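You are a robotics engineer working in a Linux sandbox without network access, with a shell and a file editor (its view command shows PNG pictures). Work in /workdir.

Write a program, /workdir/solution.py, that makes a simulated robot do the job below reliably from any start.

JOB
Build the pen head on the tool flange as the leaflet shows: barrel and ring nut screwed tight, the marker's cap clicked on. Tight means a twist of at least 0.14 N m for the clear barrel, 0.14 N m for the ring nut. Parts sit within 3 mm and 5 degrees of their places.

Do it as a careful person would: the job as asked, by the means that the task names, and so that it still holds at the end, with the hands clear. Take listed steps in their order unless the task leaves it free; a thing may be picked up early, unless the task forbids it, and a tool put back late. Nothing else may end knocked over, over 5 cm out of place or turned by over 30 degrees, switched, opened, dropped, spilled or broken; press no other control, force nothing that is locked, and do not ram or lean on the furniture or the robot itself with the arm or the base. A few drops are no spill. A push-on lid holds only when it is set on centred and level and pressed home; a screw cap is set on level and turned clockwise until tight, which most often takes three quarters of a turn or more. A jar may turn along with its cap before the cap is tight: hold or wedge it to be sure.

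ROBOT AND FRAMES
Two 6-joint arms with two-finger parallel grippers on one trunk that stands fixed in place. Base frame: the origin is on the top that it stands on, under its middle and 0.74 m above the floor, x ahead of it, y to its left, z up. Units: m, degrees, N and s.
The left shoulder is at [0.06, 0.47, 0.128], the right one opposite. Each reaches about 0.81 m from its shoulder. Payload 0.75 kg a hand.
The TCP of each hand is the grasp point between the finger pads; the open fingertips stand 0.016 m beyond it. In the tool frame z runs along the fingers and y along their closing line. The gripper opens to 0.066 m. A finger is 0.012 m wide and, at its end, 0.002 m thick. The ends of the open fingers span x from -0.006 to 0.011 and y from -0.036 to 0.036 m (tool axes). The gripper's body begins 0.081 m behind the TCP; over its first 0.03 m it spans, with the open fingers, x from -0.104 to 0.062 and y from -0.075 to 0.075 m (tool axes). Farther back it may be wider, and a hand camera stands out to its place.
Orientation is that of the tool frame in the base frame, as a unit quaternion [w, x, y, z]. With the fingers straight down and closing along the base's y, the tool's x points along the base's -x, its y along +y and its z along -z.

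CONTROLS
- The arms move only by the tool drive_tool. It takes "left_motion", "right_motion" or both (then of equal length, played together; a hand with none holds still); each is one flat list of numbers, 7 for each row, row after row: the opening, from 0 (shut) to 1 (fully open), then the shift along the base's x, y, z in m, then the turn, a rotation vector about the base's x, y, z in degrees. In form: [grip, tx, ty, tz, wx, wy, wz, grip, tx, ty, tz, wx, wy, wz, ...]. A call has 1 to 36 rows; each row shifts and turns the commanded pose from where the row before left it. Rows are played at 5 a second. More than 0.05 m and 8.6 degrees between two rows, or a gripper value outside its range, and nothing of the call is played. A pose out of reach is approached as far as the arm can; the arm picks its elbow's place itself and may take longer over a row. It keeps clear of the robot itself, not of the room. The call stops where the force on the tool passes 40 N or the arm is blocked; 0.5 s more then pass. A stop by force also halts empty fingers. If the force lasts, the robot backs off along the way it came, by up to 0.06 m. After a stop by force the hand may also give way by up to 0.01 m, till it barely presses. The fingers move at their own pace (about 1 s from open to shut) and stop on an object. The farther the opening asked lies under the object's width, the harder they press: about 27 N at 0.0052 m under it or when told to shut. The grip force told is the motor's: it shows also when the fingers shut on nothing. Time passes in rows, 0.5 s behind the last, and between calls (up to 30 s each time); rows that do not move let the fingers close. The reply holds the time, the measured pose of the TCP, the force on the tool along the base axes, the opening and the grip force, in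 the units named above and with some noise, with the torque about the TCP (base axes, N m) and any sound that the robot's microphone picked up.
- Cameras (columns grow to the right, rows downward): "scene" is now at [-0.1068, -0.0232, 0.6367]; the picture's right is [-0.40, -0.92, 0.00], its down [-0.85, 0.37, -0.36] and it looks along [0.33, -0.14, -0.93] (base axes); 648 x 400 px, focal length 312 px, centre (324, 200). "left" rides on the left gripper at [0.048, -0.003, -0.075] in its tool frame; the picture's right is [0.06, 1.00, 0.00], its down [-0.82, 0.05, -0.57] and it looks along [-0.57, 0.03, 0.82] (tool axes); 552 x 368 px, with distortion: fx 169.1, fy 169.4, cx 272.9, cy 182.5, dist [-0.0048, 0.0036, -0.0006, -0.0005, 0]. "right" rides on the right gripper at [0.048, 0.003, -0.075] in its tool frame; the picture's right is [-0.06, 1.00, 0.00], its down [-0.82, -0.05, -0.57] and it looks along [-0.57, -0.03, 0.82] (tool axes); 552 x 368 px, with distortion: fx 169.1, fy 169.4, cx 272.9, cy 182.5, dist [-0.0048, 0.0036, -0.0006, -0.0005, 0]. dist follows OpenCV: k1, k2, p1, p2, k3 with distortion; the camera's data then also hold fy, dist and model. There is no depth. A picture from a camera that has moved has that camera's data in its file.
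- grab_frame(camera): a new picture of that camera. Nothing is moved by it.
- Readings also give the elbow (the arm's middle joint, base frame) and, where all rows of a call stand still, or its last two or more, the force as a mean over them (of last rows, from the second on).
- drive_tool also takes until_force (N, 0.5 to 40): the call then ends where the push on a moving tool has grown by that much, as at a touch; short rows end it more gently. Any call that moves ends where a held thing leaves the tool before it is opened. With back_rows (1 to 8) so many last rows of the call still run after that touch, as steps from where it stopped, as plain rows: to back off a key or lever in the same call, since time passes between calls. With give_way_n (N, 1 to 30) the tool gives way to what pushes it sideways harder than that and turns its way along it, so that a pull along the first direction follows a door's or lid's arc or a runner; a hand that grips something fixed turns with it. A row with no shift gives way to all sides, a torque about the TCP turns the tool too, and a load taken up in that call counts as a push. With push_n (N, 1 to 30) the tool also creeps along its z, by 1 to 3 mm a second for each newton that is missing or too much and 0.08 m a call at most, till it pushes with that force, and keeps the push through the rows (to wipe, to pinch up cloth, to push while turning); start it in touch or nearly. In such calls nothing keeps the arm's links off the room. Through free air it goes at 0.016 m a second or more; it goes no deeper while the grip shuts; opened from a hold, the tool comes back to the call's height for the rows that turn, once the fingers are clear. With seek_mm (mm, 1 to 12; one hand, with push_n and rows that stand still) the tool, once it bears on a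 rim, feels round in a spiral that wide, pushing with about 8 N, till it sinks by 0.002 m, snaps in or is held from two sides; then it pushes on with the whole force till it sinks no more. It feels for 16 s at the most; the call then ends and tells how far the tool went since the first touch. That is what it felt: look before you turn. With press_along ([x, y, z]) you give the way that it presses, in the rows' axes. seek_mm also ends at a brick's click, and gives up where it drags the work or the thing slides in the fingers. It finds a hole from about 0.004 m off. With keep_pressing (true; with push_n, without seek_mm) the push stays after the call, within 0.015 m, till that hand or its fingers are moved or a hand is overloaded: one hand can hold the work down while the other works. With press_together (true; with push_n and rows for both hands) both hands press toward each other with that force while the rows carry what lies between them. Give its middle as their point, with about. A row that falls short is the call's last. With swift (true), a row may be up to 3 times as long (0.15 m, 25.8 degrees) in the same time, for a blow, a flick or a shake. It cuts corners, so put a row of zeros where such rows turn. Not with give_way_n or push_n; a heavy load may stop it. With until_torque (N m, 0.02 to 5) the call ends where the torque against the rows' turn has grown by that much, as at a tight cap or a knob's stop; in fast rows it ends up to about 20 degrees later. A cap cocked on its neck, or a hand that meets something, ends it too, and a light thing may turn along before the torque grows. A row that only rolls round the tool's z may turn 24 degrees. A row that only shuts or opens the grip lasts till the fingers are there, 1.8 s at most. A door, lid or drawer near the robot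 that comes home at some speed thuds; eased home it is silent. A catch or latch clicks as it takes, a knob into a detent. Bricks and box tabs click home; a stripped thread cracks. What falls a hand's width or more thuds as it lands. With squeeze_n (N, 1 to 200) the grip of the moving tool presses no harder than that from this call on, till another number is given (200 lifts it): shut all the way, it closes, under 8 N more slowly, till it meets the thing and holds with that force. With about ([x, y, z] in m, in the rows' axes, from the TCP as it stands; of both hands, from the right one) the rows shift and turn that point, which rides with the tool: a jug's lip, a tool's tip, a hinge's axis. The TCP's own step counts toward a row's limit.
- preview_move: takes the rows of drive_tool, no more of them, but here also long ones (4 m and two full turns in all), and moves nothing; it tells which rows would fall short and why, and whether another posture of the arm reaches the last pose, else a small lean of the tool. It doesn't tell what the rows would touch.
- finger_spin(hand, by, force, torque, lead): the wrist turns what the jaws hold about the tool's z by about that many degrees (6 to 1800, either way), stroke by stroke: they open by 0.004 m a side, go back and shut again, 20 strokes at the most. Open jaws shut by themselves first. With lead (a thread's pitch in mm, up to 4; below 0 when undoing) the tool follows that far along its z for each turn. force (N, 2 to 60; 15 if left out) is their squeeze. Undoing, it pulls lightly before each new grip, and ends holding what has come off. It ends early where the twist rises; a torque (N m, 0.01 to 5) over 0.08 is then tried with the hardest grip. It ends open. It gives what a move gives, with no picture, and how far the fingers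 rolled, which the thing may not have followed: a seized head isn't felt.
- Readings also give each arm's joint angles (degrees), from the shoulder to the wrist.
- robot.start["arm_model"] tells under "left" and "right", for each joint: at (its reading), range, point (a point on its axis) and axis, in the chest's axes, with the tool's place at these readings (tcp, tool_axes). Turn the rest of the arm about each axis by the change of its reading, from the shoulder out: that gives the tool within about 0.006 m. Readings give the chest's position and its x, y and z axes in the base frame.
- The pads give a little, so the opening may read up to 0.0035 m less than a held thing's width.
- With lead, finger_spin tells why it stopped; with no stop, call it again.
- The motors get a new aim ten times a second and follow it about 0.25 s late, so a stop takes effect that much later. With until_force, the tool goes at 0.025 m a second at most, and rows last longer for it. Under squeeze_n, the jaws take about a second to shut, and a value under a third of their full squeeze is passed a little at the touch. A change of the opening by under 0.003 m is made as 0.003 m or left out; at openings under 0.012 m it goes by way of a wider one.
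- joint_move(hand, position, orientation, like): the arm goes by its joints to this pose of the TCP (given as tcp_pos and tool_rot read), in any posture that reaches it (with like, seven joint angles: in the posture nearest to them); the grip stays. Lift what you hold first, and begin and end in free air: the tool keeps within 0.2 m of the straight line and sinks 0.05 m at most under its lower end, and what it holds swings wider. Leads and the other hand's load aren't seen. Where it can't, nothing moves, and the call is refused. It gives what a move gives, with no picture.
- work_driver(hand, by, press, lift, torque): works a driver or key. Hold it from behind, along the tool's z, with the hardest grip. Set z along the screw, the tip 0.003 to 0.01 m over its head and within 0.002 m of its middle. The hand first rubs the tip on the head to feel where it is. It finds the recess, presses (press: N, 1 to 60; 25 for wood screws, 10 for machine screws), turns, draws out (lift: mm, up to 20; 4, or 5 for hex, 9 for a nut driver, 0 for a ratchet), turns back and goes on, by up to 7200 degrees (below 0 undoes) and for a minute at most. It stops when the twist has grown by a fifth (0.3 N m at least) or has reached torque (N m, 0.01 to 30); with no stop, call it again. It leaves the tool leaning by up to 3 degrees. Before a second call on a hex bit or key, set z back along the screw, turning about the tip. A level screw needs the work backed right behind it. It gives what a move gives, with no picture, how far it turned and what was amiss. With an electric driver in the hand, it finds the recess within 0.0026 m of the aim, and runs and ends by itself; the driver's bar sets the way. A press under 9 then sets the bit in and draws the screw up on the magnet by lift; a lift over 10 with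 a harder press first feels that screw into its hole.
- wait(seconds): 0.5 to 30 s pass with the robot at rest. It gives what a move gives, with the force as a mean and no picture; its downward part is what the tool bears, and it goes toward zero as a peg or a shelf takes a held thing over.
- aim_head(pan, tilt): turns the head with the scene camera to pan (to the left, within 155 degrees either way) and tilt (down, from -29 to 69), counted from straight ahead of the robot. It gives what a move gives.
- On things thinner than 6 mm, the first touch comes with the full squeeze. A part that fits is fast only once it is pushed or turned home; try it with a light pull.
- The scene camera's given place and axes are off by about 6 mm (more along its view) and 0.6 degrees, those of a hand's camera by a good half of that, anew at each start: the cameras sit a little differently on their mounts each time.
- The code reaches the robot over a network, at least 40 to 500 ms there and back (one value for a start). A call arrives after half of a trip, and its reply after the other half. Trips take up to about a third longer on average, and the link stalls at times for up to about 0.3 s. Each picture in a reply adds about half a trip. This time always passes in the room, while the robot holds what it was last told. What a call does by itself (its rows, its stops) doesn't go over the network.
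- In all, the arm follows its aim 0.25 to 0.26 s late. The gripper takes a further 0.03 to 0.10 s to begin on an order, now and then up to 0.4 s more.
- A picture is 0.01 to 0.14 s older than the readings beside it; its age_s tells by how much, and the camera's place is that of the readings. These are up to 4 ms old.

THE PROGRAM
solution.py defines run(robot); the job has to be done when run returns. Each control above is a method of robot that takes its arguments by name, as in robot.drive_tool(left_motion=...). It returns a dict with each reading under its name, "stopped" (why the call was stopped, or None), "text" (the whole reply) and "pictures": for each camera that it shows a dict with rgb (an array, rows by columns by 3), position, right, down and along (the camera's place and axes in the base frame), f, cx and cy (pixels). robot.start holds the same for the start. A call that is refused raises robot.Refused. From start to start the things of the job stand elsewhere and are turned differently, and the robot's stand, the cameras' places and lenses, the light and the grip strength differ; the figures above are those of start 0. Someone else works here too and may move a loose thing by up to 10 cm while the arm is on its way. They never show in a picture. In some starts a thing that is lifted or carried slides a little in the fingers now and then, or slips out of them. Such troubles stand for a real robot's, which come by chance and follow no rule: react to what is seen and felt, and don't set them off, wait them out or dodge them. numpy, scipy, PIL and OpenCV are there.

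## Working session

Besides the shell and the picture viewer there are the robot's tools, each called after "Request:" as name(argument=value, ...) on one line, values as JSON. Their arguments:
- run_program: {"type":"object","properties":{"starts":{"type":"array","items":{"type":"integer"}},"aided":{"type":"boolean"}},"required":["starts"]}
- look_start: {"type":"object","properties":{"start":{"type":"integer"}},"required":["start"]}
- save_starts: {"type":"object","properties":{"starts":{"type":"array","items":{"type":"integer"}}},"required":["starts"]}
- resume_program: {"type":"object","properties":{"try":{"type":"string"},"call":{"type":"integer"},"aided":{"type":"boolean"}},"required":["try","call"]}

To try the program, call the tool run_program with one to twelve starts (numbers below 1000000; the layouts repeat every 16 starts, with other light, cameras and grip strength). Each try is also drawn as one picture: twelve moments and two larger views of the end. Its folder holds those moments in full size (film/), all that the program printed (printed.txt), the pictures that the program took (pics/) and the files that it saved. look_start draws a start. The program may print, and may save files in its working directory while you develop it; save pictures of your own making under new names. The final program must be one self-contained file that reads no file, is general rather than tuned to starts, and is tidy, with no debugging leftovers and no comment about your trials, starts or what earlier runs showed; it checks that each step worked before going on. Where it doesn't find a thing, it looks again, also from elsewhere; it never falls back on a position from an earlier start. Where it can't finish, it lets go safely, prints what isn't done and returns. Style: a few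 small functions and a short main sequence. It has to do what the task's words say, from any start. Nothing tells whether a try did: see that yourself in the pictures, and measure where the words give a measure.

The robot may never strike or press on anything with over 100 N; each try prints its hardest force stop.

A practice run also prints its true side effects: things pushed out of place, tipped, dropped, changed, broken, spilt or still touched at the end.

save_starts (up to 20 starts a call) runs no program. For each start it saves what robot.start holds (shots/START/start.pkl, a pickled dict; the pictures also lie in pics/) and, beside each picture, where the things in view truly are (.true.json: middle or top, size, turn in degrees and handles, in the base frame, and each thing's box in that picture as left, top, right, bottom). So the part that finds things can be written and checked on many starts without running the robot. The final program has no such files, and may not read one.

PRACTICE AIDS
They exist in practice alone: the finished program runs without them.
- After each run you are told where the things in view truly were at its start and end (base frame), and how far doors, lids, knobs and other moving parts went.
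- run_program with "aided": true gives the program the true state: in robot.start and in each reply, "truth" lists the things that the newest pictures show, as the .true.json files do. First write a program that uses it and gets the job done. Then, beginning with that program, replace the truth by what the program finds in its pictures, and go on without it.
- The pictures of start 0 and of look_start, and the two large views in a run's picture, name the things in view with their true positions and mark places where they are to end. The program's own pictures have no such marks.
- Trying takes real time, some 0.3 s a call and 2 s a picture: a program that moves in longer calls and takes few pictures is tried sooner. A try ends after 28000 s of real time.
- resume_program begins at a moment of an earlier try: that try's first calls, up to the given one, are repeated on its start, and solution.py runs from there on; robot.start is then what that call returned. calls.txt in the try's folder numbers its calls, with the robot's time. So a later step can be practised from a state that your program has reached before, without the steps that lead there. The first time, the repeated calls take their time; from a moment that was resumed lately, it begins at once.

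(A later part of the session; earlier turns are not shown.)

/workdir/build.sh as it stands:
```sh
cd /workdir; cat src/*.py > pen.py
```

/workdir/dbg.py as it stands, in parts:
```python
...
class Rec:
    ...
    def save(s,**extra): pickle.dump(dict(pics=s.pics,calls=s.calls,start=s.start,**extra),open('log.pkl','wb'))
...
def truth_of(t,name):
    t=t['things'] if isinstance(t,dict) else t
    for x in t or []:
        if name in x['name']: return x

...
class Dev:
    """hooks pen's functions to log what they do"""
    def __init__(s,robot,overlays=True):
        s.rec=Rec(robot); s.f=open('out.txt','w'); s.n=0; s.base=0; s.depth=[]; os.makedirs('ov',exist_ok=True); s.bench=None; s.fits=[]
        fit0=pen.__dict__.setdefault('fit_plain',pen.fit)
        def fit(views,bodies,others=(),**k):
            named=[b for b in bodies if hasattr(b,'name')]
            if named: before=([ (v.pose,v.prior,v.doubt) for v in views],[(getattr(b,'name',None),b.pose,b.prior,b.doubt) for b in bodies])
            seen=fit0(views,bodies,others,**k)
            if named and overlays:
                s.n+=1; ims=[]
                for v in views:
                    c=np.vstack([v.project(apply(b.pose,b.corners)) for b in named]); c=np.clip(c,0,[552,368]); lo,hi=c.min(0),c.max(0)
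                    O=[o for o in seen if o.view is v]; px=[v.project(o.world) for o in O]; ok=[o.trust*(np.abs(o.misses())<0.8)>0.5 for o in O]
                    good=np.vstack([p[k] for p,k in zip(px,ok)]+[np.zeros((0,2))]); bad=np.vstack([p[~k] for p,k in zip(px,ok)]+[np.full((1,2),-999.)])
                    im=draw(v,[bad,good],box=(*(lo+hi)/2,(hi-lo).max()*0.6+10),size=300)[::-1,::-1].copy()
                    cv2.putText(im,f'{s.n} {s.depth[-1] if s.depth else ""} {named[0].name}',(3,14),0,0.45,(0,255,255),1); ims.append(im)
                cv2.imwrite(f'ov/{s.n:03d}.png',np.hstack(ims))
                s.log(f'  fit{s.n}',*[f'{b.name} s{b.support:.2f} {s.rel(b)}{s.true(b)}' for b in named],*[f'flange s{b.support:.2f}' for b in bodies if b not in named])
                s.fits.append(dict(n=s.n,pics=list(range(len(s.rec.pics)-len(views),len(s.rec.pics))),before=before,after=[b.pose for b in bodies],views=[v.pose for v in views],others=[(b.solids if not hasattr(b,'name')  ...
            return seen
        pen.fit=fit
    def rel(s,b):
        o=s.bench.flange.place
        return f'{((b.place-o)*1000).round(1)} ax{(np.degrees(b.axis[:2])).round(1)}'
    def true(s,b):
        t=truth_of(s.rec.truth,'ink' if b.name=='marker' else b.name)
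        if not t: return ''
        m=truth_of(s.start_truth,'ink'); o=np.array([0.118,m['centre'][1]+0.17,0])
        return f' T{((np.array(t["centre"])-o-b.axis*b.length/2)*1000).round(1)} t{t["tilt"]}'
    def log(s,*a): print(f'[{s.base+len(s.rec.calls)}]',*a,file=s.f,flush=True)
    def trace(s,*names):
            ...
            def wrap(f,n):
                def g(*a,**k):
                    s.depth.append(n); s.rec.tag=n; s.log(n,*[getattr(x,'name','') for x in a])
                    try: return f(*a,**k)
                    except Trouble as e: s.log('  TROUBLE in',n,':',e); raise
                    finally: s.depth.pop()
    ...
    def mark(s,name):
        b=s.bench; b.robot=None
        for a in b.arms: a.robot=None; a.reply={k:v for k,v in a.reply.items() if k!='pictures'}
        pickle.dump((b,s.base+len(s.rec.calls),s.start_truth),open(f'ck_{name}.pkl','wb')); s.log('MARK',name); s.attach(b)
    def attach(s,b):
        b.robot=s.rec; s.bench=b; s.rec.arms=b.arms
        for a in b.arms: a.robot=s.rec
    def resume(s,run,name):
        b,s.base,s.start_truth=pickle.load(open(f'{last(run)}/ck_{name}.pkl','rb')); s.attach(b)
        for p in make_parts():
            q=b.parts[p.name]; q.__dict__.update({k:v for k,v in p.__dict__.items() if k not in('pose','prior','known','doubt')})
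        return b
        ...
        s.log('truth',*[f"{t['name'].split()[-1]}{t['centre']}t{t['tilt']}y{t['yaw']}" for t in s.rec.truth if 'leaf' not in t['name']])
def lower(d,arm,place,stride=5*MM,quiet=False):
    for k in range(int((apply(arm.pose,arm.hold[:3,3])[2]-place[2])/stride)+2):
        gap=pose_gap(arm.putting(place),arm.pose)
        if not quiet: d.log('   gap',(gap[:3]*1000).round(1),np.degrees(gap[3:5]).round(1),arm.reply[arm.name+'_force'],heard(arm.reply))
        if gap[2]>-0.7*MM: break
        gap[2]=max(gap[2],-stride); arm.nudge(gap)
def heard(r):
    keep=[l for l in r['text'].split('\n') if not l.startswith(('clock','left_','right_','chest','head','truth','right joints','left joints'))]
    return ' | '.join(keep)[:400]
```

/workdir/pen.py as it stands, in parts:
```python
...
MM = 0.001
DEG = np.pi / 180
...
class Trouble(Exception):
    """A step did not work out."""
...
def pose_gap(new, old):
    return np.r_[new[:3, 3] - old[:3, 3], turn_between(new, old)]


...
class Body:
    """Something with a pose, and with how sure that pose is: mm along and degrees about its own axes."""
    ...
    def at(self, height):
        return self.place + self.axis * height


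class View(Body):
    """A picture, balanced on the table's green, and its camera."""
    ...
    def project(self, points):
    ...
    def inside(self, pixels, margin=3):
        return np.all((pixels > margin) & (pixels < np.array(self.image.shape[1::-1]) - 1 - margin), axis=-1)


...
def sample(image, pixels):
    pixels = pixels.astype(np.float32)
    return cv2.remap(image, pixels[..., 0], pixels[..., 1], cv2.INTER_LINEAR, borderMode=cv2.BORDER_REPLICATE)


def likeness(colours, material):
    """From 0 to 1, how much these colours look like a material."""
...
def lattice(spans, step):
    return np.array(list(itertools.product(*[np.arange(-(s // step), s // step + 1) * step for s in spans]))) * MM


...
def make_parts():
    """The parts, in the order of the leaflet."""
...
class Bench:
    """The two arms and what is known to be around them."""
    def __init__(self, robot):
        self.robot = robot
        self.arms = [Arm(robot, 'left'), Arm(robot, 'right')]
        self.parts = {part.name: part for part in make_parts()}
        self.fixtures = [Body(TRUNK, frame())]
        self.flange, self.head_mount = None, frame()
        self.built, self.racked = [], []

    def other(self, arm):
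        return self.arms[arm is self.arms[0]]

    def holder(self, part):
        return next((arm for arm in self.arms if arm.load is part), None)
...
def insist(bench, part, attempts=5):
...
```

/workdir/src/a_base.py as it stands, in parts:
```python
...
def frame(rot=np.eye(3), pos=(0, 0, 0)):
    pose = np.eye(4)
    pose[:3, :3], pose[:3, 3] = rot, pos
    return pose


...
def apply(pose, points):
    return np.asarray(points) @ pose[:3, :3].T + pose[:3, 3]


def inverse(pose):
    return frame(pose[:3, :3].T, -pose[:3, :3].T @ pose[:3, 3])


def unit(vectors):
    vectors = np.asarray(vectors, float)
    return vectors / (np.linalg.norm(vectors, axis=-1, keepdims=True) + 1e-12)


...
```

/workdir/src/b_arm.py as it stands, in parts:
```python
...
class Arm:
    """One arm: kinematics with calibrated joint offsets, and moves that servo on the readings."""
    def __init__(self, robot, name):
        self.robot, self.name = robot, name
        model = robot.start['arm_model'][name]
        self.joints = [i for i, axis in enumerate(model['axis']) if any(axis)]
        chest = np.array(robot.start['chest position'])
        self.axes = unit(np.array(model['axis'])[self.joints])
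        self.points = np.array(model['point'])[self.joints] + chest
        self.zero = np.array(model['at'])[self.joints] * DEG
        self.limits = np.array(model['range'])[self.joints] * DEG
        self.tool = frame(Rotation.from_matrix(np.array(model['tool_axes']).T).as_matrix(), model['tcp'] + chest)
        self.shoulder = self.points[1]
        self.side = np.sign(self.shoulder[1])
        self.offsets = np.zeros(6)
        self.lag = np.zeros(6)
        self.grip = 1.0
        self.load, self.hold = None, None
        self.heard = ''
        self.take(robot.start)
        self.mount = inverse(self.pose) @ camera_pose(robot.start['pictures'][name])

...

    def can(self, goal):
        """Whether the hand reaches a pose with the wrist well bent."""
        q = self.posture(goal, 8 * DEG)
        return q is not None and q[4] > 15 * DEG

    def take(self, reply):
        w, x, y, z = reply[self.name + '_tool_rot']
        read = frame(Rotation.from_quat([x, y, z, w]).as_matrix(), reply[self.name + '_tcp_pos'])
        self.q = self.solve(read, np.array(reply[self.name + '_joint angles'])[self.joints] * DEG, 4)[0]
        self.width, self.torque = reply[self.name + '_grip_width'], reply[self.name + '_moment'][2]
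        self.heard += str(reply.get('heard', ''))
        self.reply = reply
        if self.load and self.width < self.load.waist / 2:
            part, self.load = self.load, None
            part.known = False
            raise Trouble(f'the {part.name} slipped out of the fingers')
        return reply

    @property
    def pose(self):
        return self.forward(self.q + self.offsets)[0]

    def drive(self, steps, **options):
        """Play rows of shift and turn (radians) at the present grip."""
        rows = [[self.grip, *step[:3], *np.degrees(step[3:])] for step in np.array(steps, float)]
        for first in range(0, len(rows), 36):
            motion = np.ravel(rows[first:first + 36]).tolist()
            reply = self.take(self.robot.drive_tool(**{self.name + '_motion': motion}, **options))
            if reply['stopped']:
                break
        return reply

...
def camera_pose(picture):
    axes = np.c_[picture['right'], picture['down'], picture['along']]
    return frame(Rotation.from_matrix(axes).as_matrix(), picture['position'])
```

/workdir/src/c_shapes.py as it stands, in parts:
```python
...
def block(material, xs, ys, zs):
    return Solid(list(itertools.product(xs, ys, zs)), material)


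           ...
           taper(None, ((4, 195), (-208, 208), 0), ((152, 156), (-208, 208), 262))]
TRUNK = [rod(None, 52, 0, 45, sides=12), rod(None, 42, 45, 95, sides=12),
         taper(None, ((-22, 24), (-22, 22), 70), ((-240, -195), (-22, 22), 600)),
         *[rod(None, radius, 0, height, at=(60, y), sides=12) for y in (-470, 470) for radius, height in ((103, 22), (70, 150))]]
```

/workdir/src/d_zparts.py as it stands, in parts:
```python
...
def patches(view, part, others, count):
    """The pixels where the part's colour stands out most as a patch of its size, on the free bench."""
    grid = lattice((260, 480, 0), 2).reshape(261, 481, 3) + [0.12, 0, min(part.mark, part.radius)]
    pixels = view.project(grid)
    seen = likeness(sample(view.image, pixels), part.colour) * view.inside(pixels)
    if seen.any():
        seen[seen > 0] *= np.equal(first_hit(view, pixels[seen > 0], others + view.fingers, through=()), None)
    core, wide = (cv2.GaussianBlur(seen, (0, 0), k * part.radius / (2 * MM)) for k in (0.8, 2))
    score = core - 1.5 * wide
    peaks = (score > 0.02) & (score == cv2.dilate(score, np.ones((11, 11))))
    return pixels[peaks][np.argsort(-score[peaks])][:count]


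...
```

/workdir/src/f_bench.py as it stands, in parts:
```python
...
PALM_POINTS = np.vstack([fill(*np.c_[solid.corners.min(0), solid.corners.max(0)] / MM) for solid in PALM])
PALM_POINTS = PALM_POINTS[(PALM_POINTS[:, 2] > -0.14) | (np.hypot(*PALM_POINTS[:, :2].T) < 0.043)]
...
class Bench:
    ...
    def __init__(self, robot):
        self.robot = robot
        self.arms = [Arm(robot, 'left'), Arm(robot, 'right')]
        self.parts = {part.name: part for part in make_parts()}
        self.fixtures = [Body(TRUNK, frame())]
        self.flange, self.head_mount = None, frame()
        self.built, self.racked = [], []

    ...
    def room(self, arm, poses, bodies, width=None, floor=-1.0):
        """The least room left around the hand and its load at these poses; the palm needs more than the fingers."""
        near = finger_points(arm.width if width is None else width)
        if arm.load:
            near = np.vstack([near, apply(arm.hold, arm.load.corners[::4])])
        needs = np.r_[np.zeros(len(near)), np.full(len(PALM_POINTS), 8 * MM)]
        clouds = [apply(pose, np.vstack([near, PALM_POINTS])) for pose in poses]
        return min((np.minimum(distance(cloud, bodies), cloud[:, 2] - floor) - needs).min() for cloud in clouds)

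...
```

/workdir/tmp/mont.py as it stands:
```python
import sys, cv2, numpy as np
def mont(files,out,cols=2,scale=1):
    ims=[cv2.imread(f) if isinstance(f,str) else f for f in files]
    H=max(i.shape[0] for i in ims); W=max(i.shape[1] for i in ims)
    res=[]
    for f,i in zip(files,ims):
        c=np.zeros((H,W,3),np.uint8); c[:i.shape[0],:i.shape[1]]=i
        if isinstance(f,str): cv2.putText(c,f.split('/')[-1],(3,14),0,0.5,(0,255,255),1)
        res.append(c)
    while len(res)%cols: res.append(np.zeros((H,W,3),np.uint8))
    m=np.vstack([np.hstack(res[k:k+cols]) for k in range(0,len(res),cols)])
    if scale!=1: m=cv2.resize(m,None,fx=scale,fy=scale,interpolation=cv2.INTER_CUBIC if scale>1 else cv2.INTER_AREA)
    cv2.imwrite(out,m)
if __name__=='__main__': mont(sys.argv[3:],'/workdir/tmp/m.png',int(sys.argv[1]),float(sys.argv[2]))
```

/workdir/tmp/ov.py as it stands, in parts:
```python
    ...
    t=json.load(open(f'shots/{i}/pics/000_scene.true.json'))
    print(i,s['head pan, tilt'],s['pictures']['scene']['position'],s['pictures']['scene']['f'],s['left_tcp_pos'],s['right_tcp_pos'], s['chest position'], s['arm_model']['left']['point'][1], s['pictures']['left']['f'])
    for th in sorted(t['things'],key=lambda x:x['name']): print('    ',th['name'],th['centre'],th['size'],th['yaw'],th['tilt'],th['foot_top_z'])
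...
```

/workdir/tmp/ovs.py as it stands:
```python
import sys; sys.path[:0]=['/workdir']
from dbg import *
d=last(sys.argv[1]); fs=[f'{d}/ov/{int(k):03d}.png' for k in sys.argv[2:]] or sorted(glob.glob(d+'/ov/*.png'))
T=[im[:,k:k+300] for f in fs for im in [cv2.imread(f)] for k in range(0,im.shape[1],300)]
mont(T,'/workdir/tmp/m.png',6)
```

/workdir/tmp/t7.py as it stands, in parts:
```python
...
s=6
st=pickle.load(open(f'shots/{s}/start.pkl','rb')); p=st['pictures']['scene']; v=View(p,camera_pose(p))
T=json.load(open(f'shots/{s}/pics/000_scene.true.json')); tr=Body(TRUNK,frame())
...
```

```bash
cd /workdir && python3 - <<'EOF'
def sub(path,a,b):
    s=open(path).read(); assert a in s,(path,a); open(path,'w').write(s.replace(a,b,1))
sub('src/b_arm.py','''            reply = self.take(self.robot.drive_tool(**{self.name + '_motion': motion}, **options))
''','''            reply = self.robot.drive_tool(**{self.name + '_motion': motion}, **options)
            self.take(reply)
            self.twin.take(reply)
''')
sub('src/b_arm.py','''            raise Trouble(f'the {part.name} slipped out of the fingers')
        return reply
''','''            raise Trouble(f'the {part.name} slipped out of the fingers')
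''')
sub('src/b_arm.py','''        self.load, self.hold = None, None
''','''        self.twin = self.load = self.hold = None
''')
sub('src/f_bench.py','''        self.arms = [Arm(robot, 'left'), Arm(robot, 'right')]
''','''        self.arms = left, right = Arm(robot, 'left'), Arm(robot, 'right')
        left.twin, right.twin = right, left
''')
sub('src/f_bench.py','''    def other(self, arm):
        return self.arms[arm is self.arms[0]]

''','')
import re,glob
for f in glob.glob('src/*.py'):
    s=open(f).read(); s=re.sub(r'(?:bench|self)\.other\((\w+)\)',r'\1.twin',s); open(f,'w').write(s)
s=open('dbg.py').read()
s=s[:s.index('def lower(')]+'''def heard(r):
    return str(r.get('heard',''))+' '+str(r['stopped'] or '')
def freeze(b,*args):
    rob=b.robot; reps=[a.reply for a in b.arms]; b.robot=None
    for a in b.arms: a.robot=None; a.reply={k:v for k,v in a.reply.items() if k not in('pictures','text','truth','arm_model')}
    try: return pickle.dumps((b,args))
    finally:
        b.robot=rob
        for a,r in zip(b.arms,reps): a.robot=rob; a.reply=r
def full(robot,resume=None,then=None):
    """runs pen.run with logging"""
    import importlib; importlib.reload(pen)
    d=Dev(robot); d.snaps=[]; t0=time.time()
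    d.trace(*[n for n in 'pick hand_over set_in pass_gate screw click rise back_off Bench.locate Bench.survey put_down stand_up review'.split() if '.' in n or hasattr(pen,n)])
    def snap(n):
        f=getattr(pen,n)
        def g(b,*a,**k):
            rec=dict(fn=n,state=freeze(b,*a),kw=k,pic=len(d.rec.pics),call=d.base+len(d.rec.calls),fit=d.n+1); d.snaps.append(rec); d.depth.append(n)
            try: return f(b,*a,**k)
            finally: d.depth.pop()
        setattr(pen,n,g)
    for n in('measure','refine','measure_offered'): snap(n)
    def after(owner,n,msg):
        f=getattr(owner,n)
        def g(*a,**k):
            c=len(d.rec.calls); r=f(*a,**k); m=msg(r,len(d.rec.calls)-c,*a)
            if m: d.log('   ',n,m)
            return r
        setattr(owner,n,g)
    def gap(a,g): return (pose_gap(g,a.pose)[:3]*1000).round(1)
    after(pen,'glide',lambda r,c,a,g,*x:f'{r} n{c} gap{gap(a,g)} f{a.reply[a.name+"_force"]}'+(f' foot {(a.pose@a.hold)[2,3]*1000:.1f}' if a.load else ''))
    after(pen.Arm,'settle',lambda r,c,a,g,*x:f'{r} n{c} gap{gap(a,g)} {np.degrees(np.linalg.norm(pose_gap(g,a.pose)[3:])):.1f}')
    after(pen,'twist',lambda r,c,a,p,ang:f'{ang/DEG:.0f} got {r/DEG:.1f} m{a.torque} w{a.width} {"STOP" if a.reply["stopped"] else ""}' if ang>0 else '')
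    after(pen,'close_on',lambda r,c,a,p,*x:f'{a.name} w{a.width} F{a.reply[a.name+"_gripper_force"]}')
    after(pen,'tighten',lambda r,c,*a:f'{r:.2f}')
    after(pen,'push_until_snap',lambda r,c,*a:f'{r} n{c}')
    after(pen,'is_seated',lambda r,c,*a:f'{r}')
    after(pen,'sight_flange',lambda r,c,v,f,s:'' if r else f'FAILED {f.support:.2f}')
    after(pen.Arm,'drive',lambda r,c,a,*x:f'{a.name} EVENT {heard(r)}' if heard(r).strip() and 'torque grew' not in heard(r) else '')
    after(pen.Bench,'find',lambda r,c,b,v,p:f'{p.name} {d.rel(p)}{d.true(p)}' if r else f'{p.name} NOT FOUND')
    add0=pen.add
    def add(b,p):
        d.mark('pre_'+p.name+('' if not os.path.exists(f'ck_pre_{p.name}.pkl') else f'_{d.base+len(d.rec.calls)}')); return add0(b,p)
    pen.add=add
    pen.print=lambda *a:(d.log('PRINT',*a),print(*a))
    B=pen.Bench.__init__
    def init(s,r): B(s,r); d.bench=s; d.rec.arms=s.arms; d.start_truth=d.rec.start.get('truth')
    pen.Bench.__init__=init
    try:
        if resume:
            b=d.resume(*resume)
            if then: then(d,b)
            else:
                for p in b.parts.values():
                    if p not in b.built: pen.insist(b,p)
        else: pen.run(d.rec)
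        d.log('END',f'real {time.time()-t0:.0f}s cpu {time.process_time():.0f}s')
    except Exception: d.log('CRASH',traceback.format_exc())
    finally: d.rec.save(snaps=d.snaps,start_truth=d.start_truth)
'''
s=s.replace("""        b=s.bench; b.robot=None
        for a in b.arms: a.robot=None; a.reply={k:v for k,v in a.reply.items() if k!='pictures'}
        pickle.dump((b,s.base+len(s.rec.calls),s.start_truth),open(f'ck_{name}.pkl','wb')); s.log('MARK',name); s.attach(b)""","""        open(f'ck_{name}.pkl','wb').write(freeze(s.bench,s.base+len(s.rec.calls),s.start_truth)); s.log('MARK',name)""")
s=s.replace("b,s.base,s.start_truth=pickle.load","b,(s.base,s.start_truth)=pickle.load")
s=s.replace("if k not in('pose','prior','known','doubt')}","if k not in('pose','prior','known','doubt','ruled_out')}")
s=s.replace("""                s.fits.append(""","""                if 0: s.fits.append(""")
s=s.replace("""        m=truth_of(s.start_truth,'ink'); o=np.array([0.118,m['centre'][1]+0.17,0])""","""        m=truth_of(s.start_truth,'ink'); o=np.array([0.118,m['centre'][1]+0.17,0])""")
s=s.replace("""        return f'{((b.place-o)*1000).round(1)} ax""","""        return f'{((b.place-o)*1000).round(1)} ax""")
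s=s.replace("""        fit0=pen.__dict__.setdefault('fit_plain',pen.fit)""","""        fit0=pen.fit""")
s=s.replace("except Trouble as e","except pen.Trouble as e").replace("for p in make_parts():","for p in pen.make_parts():")
s=s.replace("    import importlib; importlib.reload(pen)\n","")
open('dbg.py','w').write(s)
EOF
sh build.sh; grep -n "twin" pen.py | head -30; cat > solution.py <<'EOF'
import sys; sys.path.insert(0,'/workdir')
import dbg
def run(robot): dbg.full(robot)
EOF
```

```text
111:        self.twin = self.load = self.hold = None
180:            self.twin.take(reply)
723:        left.twin, right.twin = right, left
763:        start, bodies = arm.pose, self.things(arm.load) + [self.hand(arm.twin)]
949:    part, taker, bodies, options = giver.load, giver.twin, bench.things(giver.load), []
970:    part, views = giver.load, [giver.twin.look(), giver.look()]
983:    part, taker = giver.load, giver.twin
1029:    arm, options = helper.twin, []
1087:    watch(bench, arm.twin, gates[0] + UP * 15 * MM, poses)
1151:    bench.park(arm.twin)
1208:        watch(bench, arm.twin, part.at(part.length), [arm.pose])
1212:    bench.park(arm.twin, arm)
```

Request:
run_program(starts=[0,1], aided=true)

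```text
start 0: the program ran to its end; ended at 268 s after 183 calls; force stops 0; side effects: none; picture: runs/018_start0/film.png
truly, at the start (base frame, m): long spring middle [0.098, 0.143, 0.012], turned 157.0 degrees; brass plunger middle [-0.004, 0.174, 0.012], turned -79.0 degrees; purple ink marker middle [0.147, -0.2, 0.068], turned -90.0 degrees; guide bush middle [0.03, -0.221, 0.008], turned 104.0 degrees; clear barrel middle [0.185, -0.08, 0.017], turned -49.0 degrees; ring nut middle [0.013, -0.129, 0.01], turned 75.0 degrees; purple marker cap middle [0.148, -0.26, 0.057], turned -90.0 degrees
truly, at the end (base frame, m): long spring middle [0.117, -0.031, 0.044], turned -141.0 degrees; brass plunger middle [-0.004, 0.174, 0.012], turned -79.0 degrees; purple ink marker middle [0.147, -0.2, 0.068], turned -90.0 degrees; guide bush middle [0.03, -0.221, 0.008], turned 104.0 degrees; clear barrel middle [0.185, -0.08, 0.017], turned -49.0 degrees; ring nut middle [0.013, -0.129, 0.01], turned 75.0 degrees; purple marker cap middle [0.148, -0.26, 0.057], turned -90.0 degrees; leaflet middle [0.345, -0.026, 0.133], turned -90.0 degrees
truly, parts that move: light switch rocker turns from -7 (shut) to 7 (open) degrees: 7 at the start, 7 to 7 on the way, 7 at the end
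spring: the spring does not sit right
spring: the spring is not where it was seen
spring: the spring is not where it was seen
spring: the spring is not where it was seen
spring: the spring is out of reach
Stopped: the spring could not be fitted. Not fitted: spring, plunger, barrel, marker, bush, nut, cap

start 1: the program ran to its end; ended at 316 s after 202 calls; force stops 2, the hardest at 59 N; side effects: none; picture: runs/018_start1/film.png
truly, at the start (base frame, m): long spring middle [0.079, -0.071, 0.012], turned -80.0 degrees; brass plunger middle [0.139, 0.134, 0.012], turned 120.0 degrees; purple ink marker middle [0.147, -0.15, 0.068], turned -90.0 degrees; guide bush middle [0.005, -0.121, 0.008], turned 152.0 degrees; clear barrel middle [0.18, -0.063, 0.017], turned 93.0 degrees; ring nut middle [0.181, -0.323, 0.01], turned 21.0 degrees; purple marker cap middle [0.148, -0.21, 0.057], turned -90.0 degrees
truly, at the end (base frame, m): long spring middle [0.118, 0.02, 0.044], turned -152.0 degrees; brass plunger middle [0.139, 0.134, 0.012], turned 120.0 degrees; purple ink marker middle [0.147, -0.15, 0.068], turned -90.0 degrees; guide bush middle [0.005, -0.121, 0.008], turned 152.0 degrees; clear barrel middle [0.18, -0.063, 0.017], turned 93.0 degrees; ring nut middle [0.181, -0.323, 0.01], turned 21.0 degrees; purple marker cap middle [0.148, -0.21, 0.057], turned -90.0 degrees; leaflet middle [0.345, 0.057, 0.133], turned -91.0 degrees
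truly, parts that move: light switch rocker turns from -7 (shut) to 7 (open) degrees: 7 at the start, 7 to 7 on the way, 7 at the end
spring: the spring does not sit right
spring: the right hand was stopped on its way
spring: the right hand was stopped on its way
spring: the spring is not where it was seen
spring: the spring is out of reach
Stopped: the spring could not be fitted. Not fitted: spring, plunger, barrel, marker, bush, nut, cap
```

```bash
cd /workdir; cut -c1-200 runs/018_start0/out.txt | head -70; echo; cut -c1-200 runs/018_start1/out.txt | sed -n 1,200p | grep -v settle | head -90;  python3 tmp/ovs.py '018_start0'
```

```text
[0] survey 
[33] MARK pre_spring
[33] locate  spring
[34]     find nut [-104.  -101.6    0.1] ax[0. 0.] T[-105.   -99.    -0.1] t0
[34]     find barrel [103.  -13.2  18.6] ax[-38.3 -42.6] T[100.4 -12.9  18.7] t92
[34]     find bush [ -86.  -195.6    0.1] ax[0. 0.] T[ -88.  -191.    -0.1] t0
[34]     find plunger [-123.2  205.8    0. ] ax[0. 0.] T[-122.   204.    -0.1] t0
[34]     find spring [-21.2 173.3   0. ] ax[0. 0.] T[-20. 173.   0.] t0
[34] pick  spring
[37]   fit1 spring s0.56 [-20.7 174.5  -0.4] ax[-0.  0.] T[-20. 173.   0.] t0
[40]     settle True n2 gap[ 0.2 -0.4  0.2] 0.3
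[41]   fit2 spring s0.48 [-20.3 174.3  -1.1] ax[-0.  0.] T[-20. 173.   0.] t0
[43]     settle True n2 gap[-0.2 -0.3  1.4] 0.5
[47]     glide True n4 gap[ 0.1 -1.5  1.1] f[0.0, 5.2, -0.6]
[48]     settle True n1 gap[ 0.7 -0.2  0.6] 0.3
[49]     close_on left w0.0153 F26.7
[53]     glide True n4 gap[-0.3 -0.7  0.4] f[0.2, 0.9, -2.1] foot 44.0
[53] set_in  left
[60]   fit3 spring s0.60 [ 0.8 -2.9 69.3] ax[-0.1  0.2] T[ 0. -4. 71.] t0 flange s0.91
[60] pass_gate  left  
[62]     glide True n2 gap[ 0.7 -0.4  1.1] f[0.7, -3.8, 1.0] foot 55.9
[67]     settle True n5 gap[-0.2 -0.4  0.5] 0.1
[69]   fit4 spring s0.51 [-0.1 -0.3 56.4] ax[-0.1  0.1] T[-1. -1. 58.] t0 flange s0.91
[80]     glide False n11 gap[-0.3  0.3 -3.6] f[0.3, 2.3, 7.6] foot 31.6
[81] rise  left spring
[84]     glide True n3 gap[ 0.7 -0.1  0.7] f[0.2, -0.5, -2.7]
[86]   fit5 spring s0.54 [-3.1  0.  23.8] ax[ 0. -0.] T[-1. -1. 32.] t0 flange s0.89
[86]     is_seated False
[86] PRINT spring: the spring does not sit right
[86] back_off 
[96]     glide True n9 gap[-0.8  0.4 -0. ] f[-1.0, 10.1, -3.8]
[100] MARK pre_spring_100
[100] locate  spring
[101]     find nut [-104.  -101.6    0.1] ax[0. 0.] T[-105.   -99.    -0.1] t0
[101]     find barrel [102.  -13.2  18.6] ax[-38.3 -42.6] T[100.4 -12.9  18.7] t92
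[101]     find bush [ -86.  -195.6    0.1] ax[0. 0.] T[ -88.  -191.    -0.1] t0
[101]     find plunger [-123.2  205.8    0. ] ax[0. 0.] T[-122.   204.    -0.1] t0
[101]     find spring NOT FOUND
[103]     find spring [ 42.3 -64.8   8.1] ax[-53.8  19.6] T[10.3 -5.1 44. ] t0
[103] pick  spring
[107]   TROUBLE in pick : the spring is not where it was seen
[107] PRINT spring: the spring is not where it was seen
[107] back_off 
[108]     glide True n0 gap[0.  0.  0.2] f[1.5, 0.0, 1.0]
[120]     glide True n11 gap[-0.  -1.6 -1.4] f[0.8, -0.3, -2.6]
[122] MARK pre_spring_122
[122] locate  spring
[123]     find nut [-103.  -101.6    0.1] ax[0. 0.] T[-105.   -99.    -0.1] t0
[123]     find barrel [102.  -13.2  18.6] ax[-38.3 -42.6] T[100.4 -12.9  18.7] t92
[123]     find bush [ -86.  -195.6    0.1] ax[0. 0.] T[ -88.  -191.    -0.1] t0
[123]     find plunger [-123.2  205.8    0. ] ax[0. 0.] T[-122.   204.    -0.1] t0
[123]     find spring NOT FOUND
[125]     find spring NOT FOUND
[127]     find spring NOT FOUND
[129]     find spring [ 133.1 -200.3    8.1] ax[ 28.6 -49.6] T[-7.   9.4 44. ] t0
[129] pick  spring
[132]   fit6 spring s0.46 [-85.7 150.3   9.9] ax[  9.  -56.6] T[-2.9 10.9 43.8] t0
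[143]     settle False n10 gap[-42.4  66.6 -11.7] 3.7
[144]   TROUBLE in pick : the spring is not where it was seen
[144] PRINT spring: the spring is not where it was seen
[144] back_off 
[145]     glide True n0 gap[0.  0.  0.3] f[-1.2, 3.8, -2.3]
[149]     glide False n3 gap[ -0.4  -3.1 181.8] f[0.3, 0.7, 1.2]
[151] MARK pre_spring_151
[151] locate  spring
[152]     find nut [-104.  -101.6    0.1] ax[0. 0.] T[-105.   -99.    -0.1] t0
[152]     find barrel [102.  -13.2  18.6] ax[-38.3 -42.6] T[100.4 -12.9  18.7] t92
[152]     find bush [ -86.  -195.6    0.1] ax[0. 0.] T[ -88.  -191.    -0.1] t0
[152]     find plunger [-123.2  205.8    0. ] ax[0. 0.] T[-122.   204.    -0.1] t0
[152]     find spring NOT FOUND

[0] survey 
[33] MARK pre_spring
[33] locate  spring
[34]     find nut [  62.8 -346.6    0.1] ax[0. 0.] T[  63.  -343.    -0.1] t0
[34]     find barrel [  64.  -133.6   18.6] ax[ 0.  57.3] T[  62.  -133.    18.7] t92
[34]     find bush [-113.2 -142.6    0.1] ax[0. 0.] T[-113.  -141.    -0.1] t0
[34]     find plunger [ 24.3 116.   -0. ] ax[0. 0.] T[ 21.  114.   -0.1] t0
[34]     find spring [-38.2 -92.2  -0. ] ax[0. 0.] T[-39. -91.   0.] t0
[34] pick  spring
[38]   fit1 spring s0.64 [-40.1 -91.6   0.3] ax[-0.  0.] T[-39. -91.   0.] t0
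[43]   fit2 spring s0.41 [-41.  -91.8  -0.6] ax[-0. -0.] T[-39. -91.   0.] t0
[49]     glide True n4 gap[-0.5  0.   0.9] f[0.5, -0.9, 1.1]
[50]     close_on right w0.0153 F32.9
[55]     glide True n5 gap[-1.  -0.  -0.8] f[0.3, 0.1, -2.1] foot 46.9
[55] set_in  right
[61]   fit3 spring s0.49 [ 0.9  3.6 70. ] ax[ 0.  -0.7] T[-0.   3.1 72. ] t1 flange s0.93
[61] pass_gate  right  
[63]     glide True n2 gap[-0.   0.9 -1. ] f[1.0, 0.3, 2.9] foot 58.0
[72]   fit4 spring s0.54 [-1.2 -0.2 58.4] ax[ 0.  -0.2] T[-1.  0. 58.] t0 flange s0.92
[79]   fit5 spring s0.74 [ 1.1  1.2 55.3] ax[ 0.  -0.2] T[-0.  1. 57.] t0 flange s0.94
[89]   fit6 spring s0.66 [-0.4 -1.8 55.2] ax[0.3 0.3] T[-1.1 -2.1 56. ] t1 flange s0.93
[99]     glide False n10 gap[ 0.1 -0.3 -3.7] f[-1.4, -1.8, 6.6] foot 31.7
[100] rise  right spring
[103]     glide True n3 gap[-0.2  0.   0.3] f[0.7, 0.9, -2.0]
[105]   fit7 spring s0.66 [ 0.6  0.3 26.2] ax[-0.  0.] T[ 0. -0. 32.] t0 flange s0.93
[105]     is_seated False
[105] PRINT spring: the spring does not sit right
[105] back_off 
[117]     glide True n9 gap[-1.4  0.2  0.9] f[-1.5, -7.7, -3.5]
[119] MARK pre_spring_119
[119] locate  spring
[120]     find nut [  62.8 -346.6    0.1] ax[0. 0.] T[  63.  -343.    -0.1] t0
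[120]     find barrel [  64.  -133.6   18.6] ax[ 0.  57.3] T[  62.  -133.    18.7] t92
[120]     find bush [-113.2 -143.6    0.1] ax[0. 0.] T[-113.  -141.    -0.1] t0
[120]     find plunger [ 24.3 116.    0. ] ax[0. 0.] T[ 21.  114.   -0.1] t0
[120]     find spring NOT FOUND
[122]     find spring NOT FOUND
[124]     find spring NOT FOUND
[126]     find spring [ 264.1 -305.4    8.1] ax[-43.9  36.8] T[ 9.2 -7.7 44. ] t0
[126] pick  spring
[128]     drive right EVENT  stopped in row 12 (right hand): the force on the tool passed its limit at 59 N (the readings are from after the stop); the commanded pose is now the measured one
[128]   TROUBLE in pick : the right hand was stopped on its way
[128] PRINT spring: the right hand was stopped on its way
[128] back_off 
[130]     glide True n1 gap[ 0.4 -0.4  0.3] f[1.0, -2.0, -0.5]
[143]     glide True n12 gap[1.3 0.8 0.7] f[-3.7, -1.9, -2.6]
[145] MARK pre_spring_145
[145] locate  spring
[146]     find nut [  62.8 -346.6    0.1] ax[0. 0.] T[  63.  -343.    -0.1] t0
[146]     find barrel [  64.  -133.6   18.6] ax[ 0.  57.3] T[  62.  -133.    18.7] t92
[146]     find bush [-113.2 -143.6    0.1] ax[0. 0.] T[-113.  -141.    -0.1] t0
[146]     find plunger [ 24.3 116.    0. ] ax[0. 0.] T[ 21.  114.   -0.1] t0
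[146]     find spring NOT FOUND
[148]     find spring NOT FOUND
[150]     find spring NOT FOUND
[152]     find spring [ 249.7 -290.9    8.1] ax[ 43.9 -36.8] T[-9.2  7.7 44. ] t0
[152] pick  spring
[154]     drive right EVENT  stopped in row 12 (right hand): the force on the tool passed its limit at 46 N (the readings are from after the stop); the commanded pose is now the measured one
[154]   TROUBLE in pick : the right hand was stopped on its way
[154] PRINT spring: the right hand was stopped on its way
[154] back_off 
[155]     glide True n0 gap[0. 0. 0.] f[-0.1, 1.7, -0.5]
[165]     glide True n9 gap[-0.8 -0.4  0. ] f[0.2, 0.3, -2.7]
[167] MARK pre_spring_167
[167] locate  spring
[168]     find nut [  62.8 -346.6    0.1] ax[0. 0.] T[  63.  -343.    -0.1] t0
[168]     find barrel [  64.  -133.6   18.6] ax[ 0.  57.3] T[  62.  -133.    18.7] t92
[168]     find bush [-112.2 -143.6    0.1] ax[0. 0.] T[-113.  -141.    -0.1] t0
[168]     find plunger [ 24.3 116.    0. ] ax[0. 0.] T[ 21.  114.   -0.1] t0
[168]     find spring NOT FOUND
[170]     find spring NOT FOUND
[172]     find spring NOT FOUND
[174]     find spring [  47.  -367.4    8.1] ax[-43.9  36.8] T[ 9.2 -7.7 44. ] t0
[174] pick  spring
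[177]   TROUBLE in pick : the spring is not where it was seen
[177] PRINT spring: the spring is not where it was seen
[177] back_off 
[178]     glide True n0 gap[0. 0. 0.] f[-0.4, 1.9, -1.7]
[190]     glide True n11 gap[0.  0.2 0.8] f[-1.9, -0.9, -2.3]
[192] MARK pre_spring_192
[192] locate  spring
[193]     find nut [  62.8 -346.6    0.1] ax[0. 0.] T[  63.  -343.    -0.1] t0
[193]     find barrel [  63.  -133.6   18.6] ax[ 0.  57.3] T[  62.  -133.    18.7] t92
[193]     find bush [-113.2 -142.6    0.1] ax[0. 0.] T[-113.  -141.    -0.1] t0
[193]     find plunger [ 24.3 116.    0. ] ax[0. 0.] T[ 21.  114.   -0.1] t0
[193]     find spring NOT FOUND
[195]     find spring NOT FOUND
[197]     find spring NOT FOUND
[199]     find spring [  28.9 -323.4    8.1] ax[-9.9 56.4] T[  2.1 -11.8  44. ] t0
[199] pick  spring
```

View /workdir/tmp/m.png

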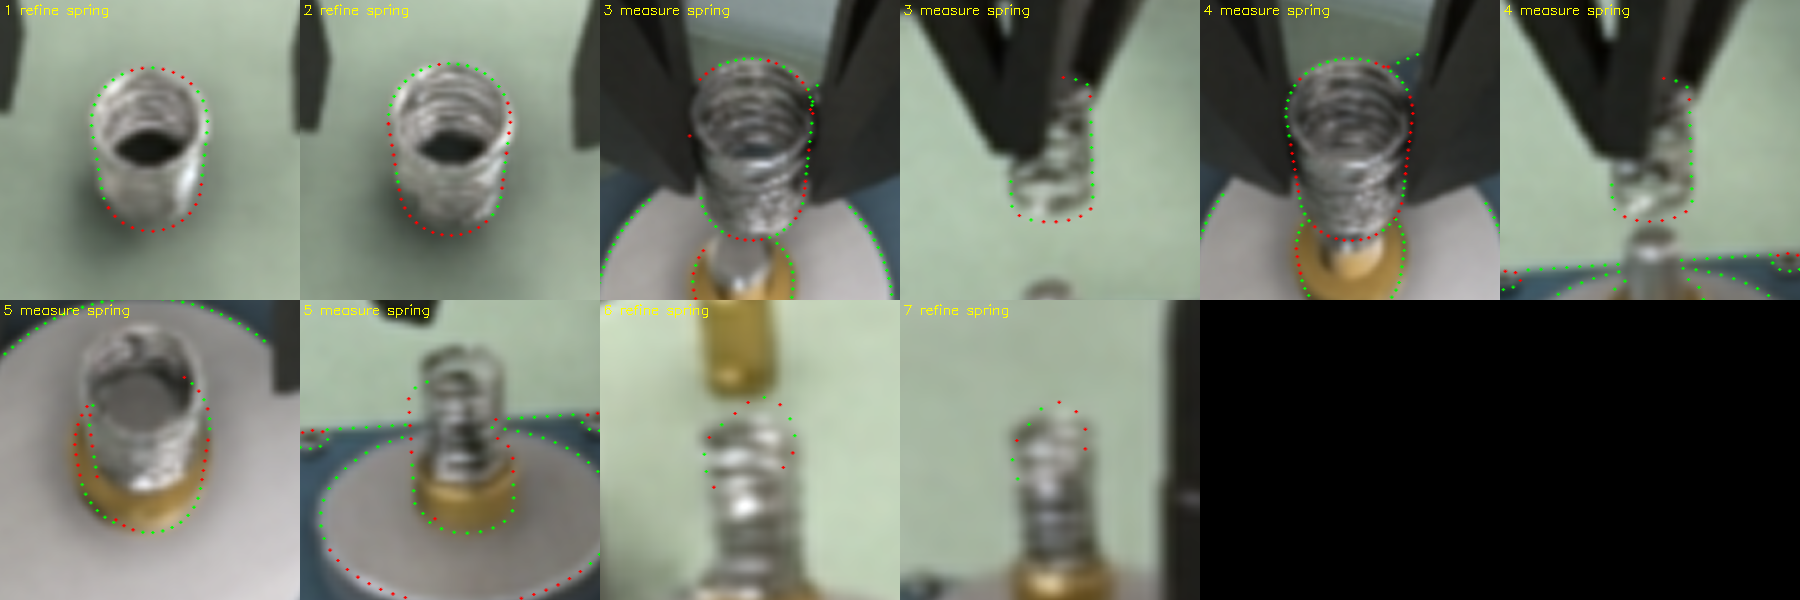

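```bash
cd /workdir && cat > tmp/t8.py <<'EOF'
import sys; sys.path.insert(0,'/workdir')
from dbg import *
import json
ims=[]
for s in range(16):
    st=pickle.load(open(f'shots/{s}/start.pkl','rb')); p=st['pictures']['scene']; v=View(p,camera_pose(p))
    xs=np.arange(0.62,-0.25,-0.003); ys=np.arange(0.7,-0.7,-0.003)
    G=np.stack(list(np.meshgrid(xs,ys,indexing='ij'))+[np.zeros((len(xs),len(ys)))],-1); px=v.project(G)
    im=(sample(v.image,px)*v.inside(px)[...,None]).clip(0,255).astype(np.uint8)[:,:,::-1].copy()
    for x in (-0.1,0.4,0.5): cv2.line(im,(0,int((0.62-x)/0.003)),(500,int((0.62-x)/0.003)),(0,0,255),1)
    cv2.putText(im,str(s),(3,14),0,0.5,(0,255,255),1); ims.append(im)
mont(ims,'tmp/m.png',4)
L=pickle.load(open('runs/018_start1/log.pkl','rb'))
for n,k,r,t in L['calls']:
    if r['stopped']: print(r['right_tcp_pos'],r['right_tool_rot'],r['right_force'],r['right_joint angles'])
EOF
python3 tmp/t8.py
```

```text
[0.3463, -0.2626, 0.0976] [-0.003, 0.292, 0.956, 0.016] [-1.0, 1.3, 1.3] [35.1, 3.4, 0.0, 111.5, 1.7, 63.9, 68.3]
[0.3453, -0.2659, 0.0963] [-0.005, 0.287, 0.958, 0.012] [-3.4, 1.4, 2.9] [34.8, 3.3, 0.0, 112.0, 1.6, 64.0, 67.5]
```

View /workdir/tmp/m.png

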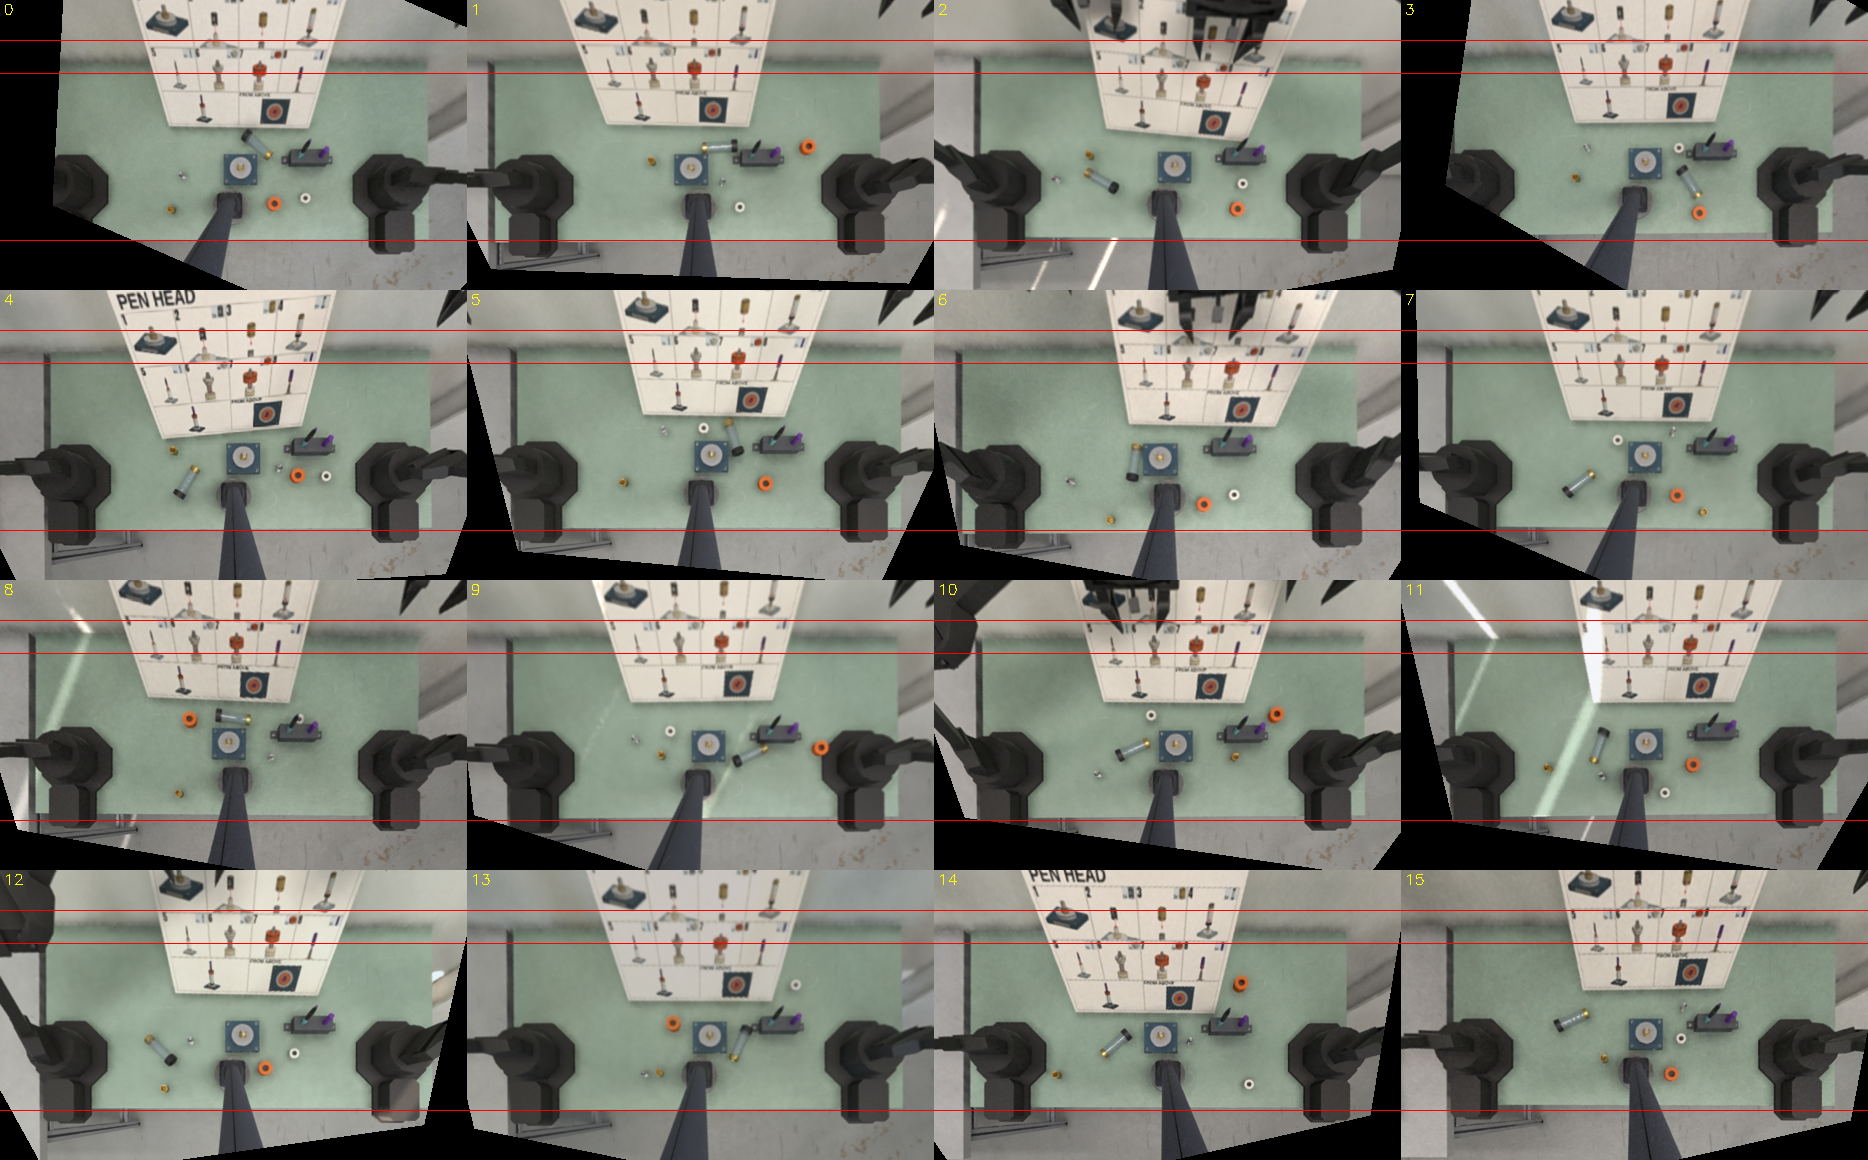

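```bash
cd /workdir
python3 - <<'EOF'
def sub(path,a,b):
    s=open(path).read(); assert a in s,(path,a); open(path,'w').write(s.replace(a,b,1))
sub('src/c_shapes.py','TRUNK = [','WALL = [block(None, (435, 500), (-700, 700), (0, 700))]\nTRUNK = [')
sub('src/f_bench.py','[Body(TRUNK, frame())]','[Body(TRUNK + WALL, frame())]')
sub('src/f_bench.py','''        needs = np.r_[np.zeros(len(near)), np.full(len(PALM_POINTS), 8 * MM)]
        clouds = [apply(pose, np.vstack([near, PALM_POINTS])) for pose in poses]
''','''        needs = np.r_[np.zeros(len(near)), np.full(len(PALM_POINTS), 8 * MM), np.full(10, 45 * MM)]
        clouds = [np.vstack([apply(pose, np.vstack([near, PALM_POINTS])), arm.forearm(pose)]) for pose in poses]
''')
sub('src/b_arm.py','''    def can(self, goal):''','''    def forearm(self, pose):
        """Points roughly along the forearm."""
        wrist = apply(pose, [0, 0, -0.2])
        return np.linspace(wrist, np.r_[self.shoulder[:2], max(wrist[2], 0.38)], 10)

    def can(self, goal):''')
sub('src/d_zparts.py','''    grid = lattice((260, 480, 0), 2).reshape(261, 481, 3) + [0.12, 0, min(part.mark, part.radius)]
    pixels = view.project(grid)
    seen = likeness(sample(view.image, pixels), part.colour) * view.inside(pixels)
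''','''    grid = lattice((260, 480, 0), 2).reshape(261, 481, 3) + [0.16, 0, min(part.mark, part.radius)]
    pixels, steep = view.project(grid), unit(grid - view.place)[..., 2] < -0.6
    seen = likeness(sample(view.image, pixels), part.colour) * (view.inside(pixels) & steep)
''')
s=open('dbg.py').read()
s=s.replace("    add0=pen.add\n","    if lenient:\n        seated=pen.is_seated\n        def always(b,p):\n            if not seated(b,p): p.pose=frame(pos=b.flange.at(p.seat))\n            return True\n        pen.is_seated=always\n    add0=pen.add\n").replace("def full(robot,resume=None,then=None):","def full(robot,resume=None,then=None,lenient=False):")
open('dbg.py','w').write(s)
EOF
sed -i 's/dbg.full(robot)/dbg.full(robot,lenient=True)/' solution.py; sh build.sh; python3 - <<'EOF'
import sys; sys.path.insert(0,'/workdir')
from dbg import *
st=pickle.load(open('shots/0/start.pkl','rb'))
class R: start=st
a=Arm(R,'right'); print(a.points, apply(inverse(a.tool),a.points))
EOF
```

```text
[[ 0.06 -0.47  0.08]
 [ 0.06 -0.47  0.13]
 [ 0.01 -0.47  0.43]
 [ 0.21 -0.47  0.45]
 [ 0.31 -0.48  0.45]
 [ 0.31 -0.48  0.35]] [[ 0.25  0.01  0.18]
 [ 0.25  0.01  0.13]
 [ 0.3   0.01 -0.17]
 [ 0.1   0.   -0.19]
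 [-0.    0.   -0.2 ]
 [ 0.   -0.   -0.09]]
```

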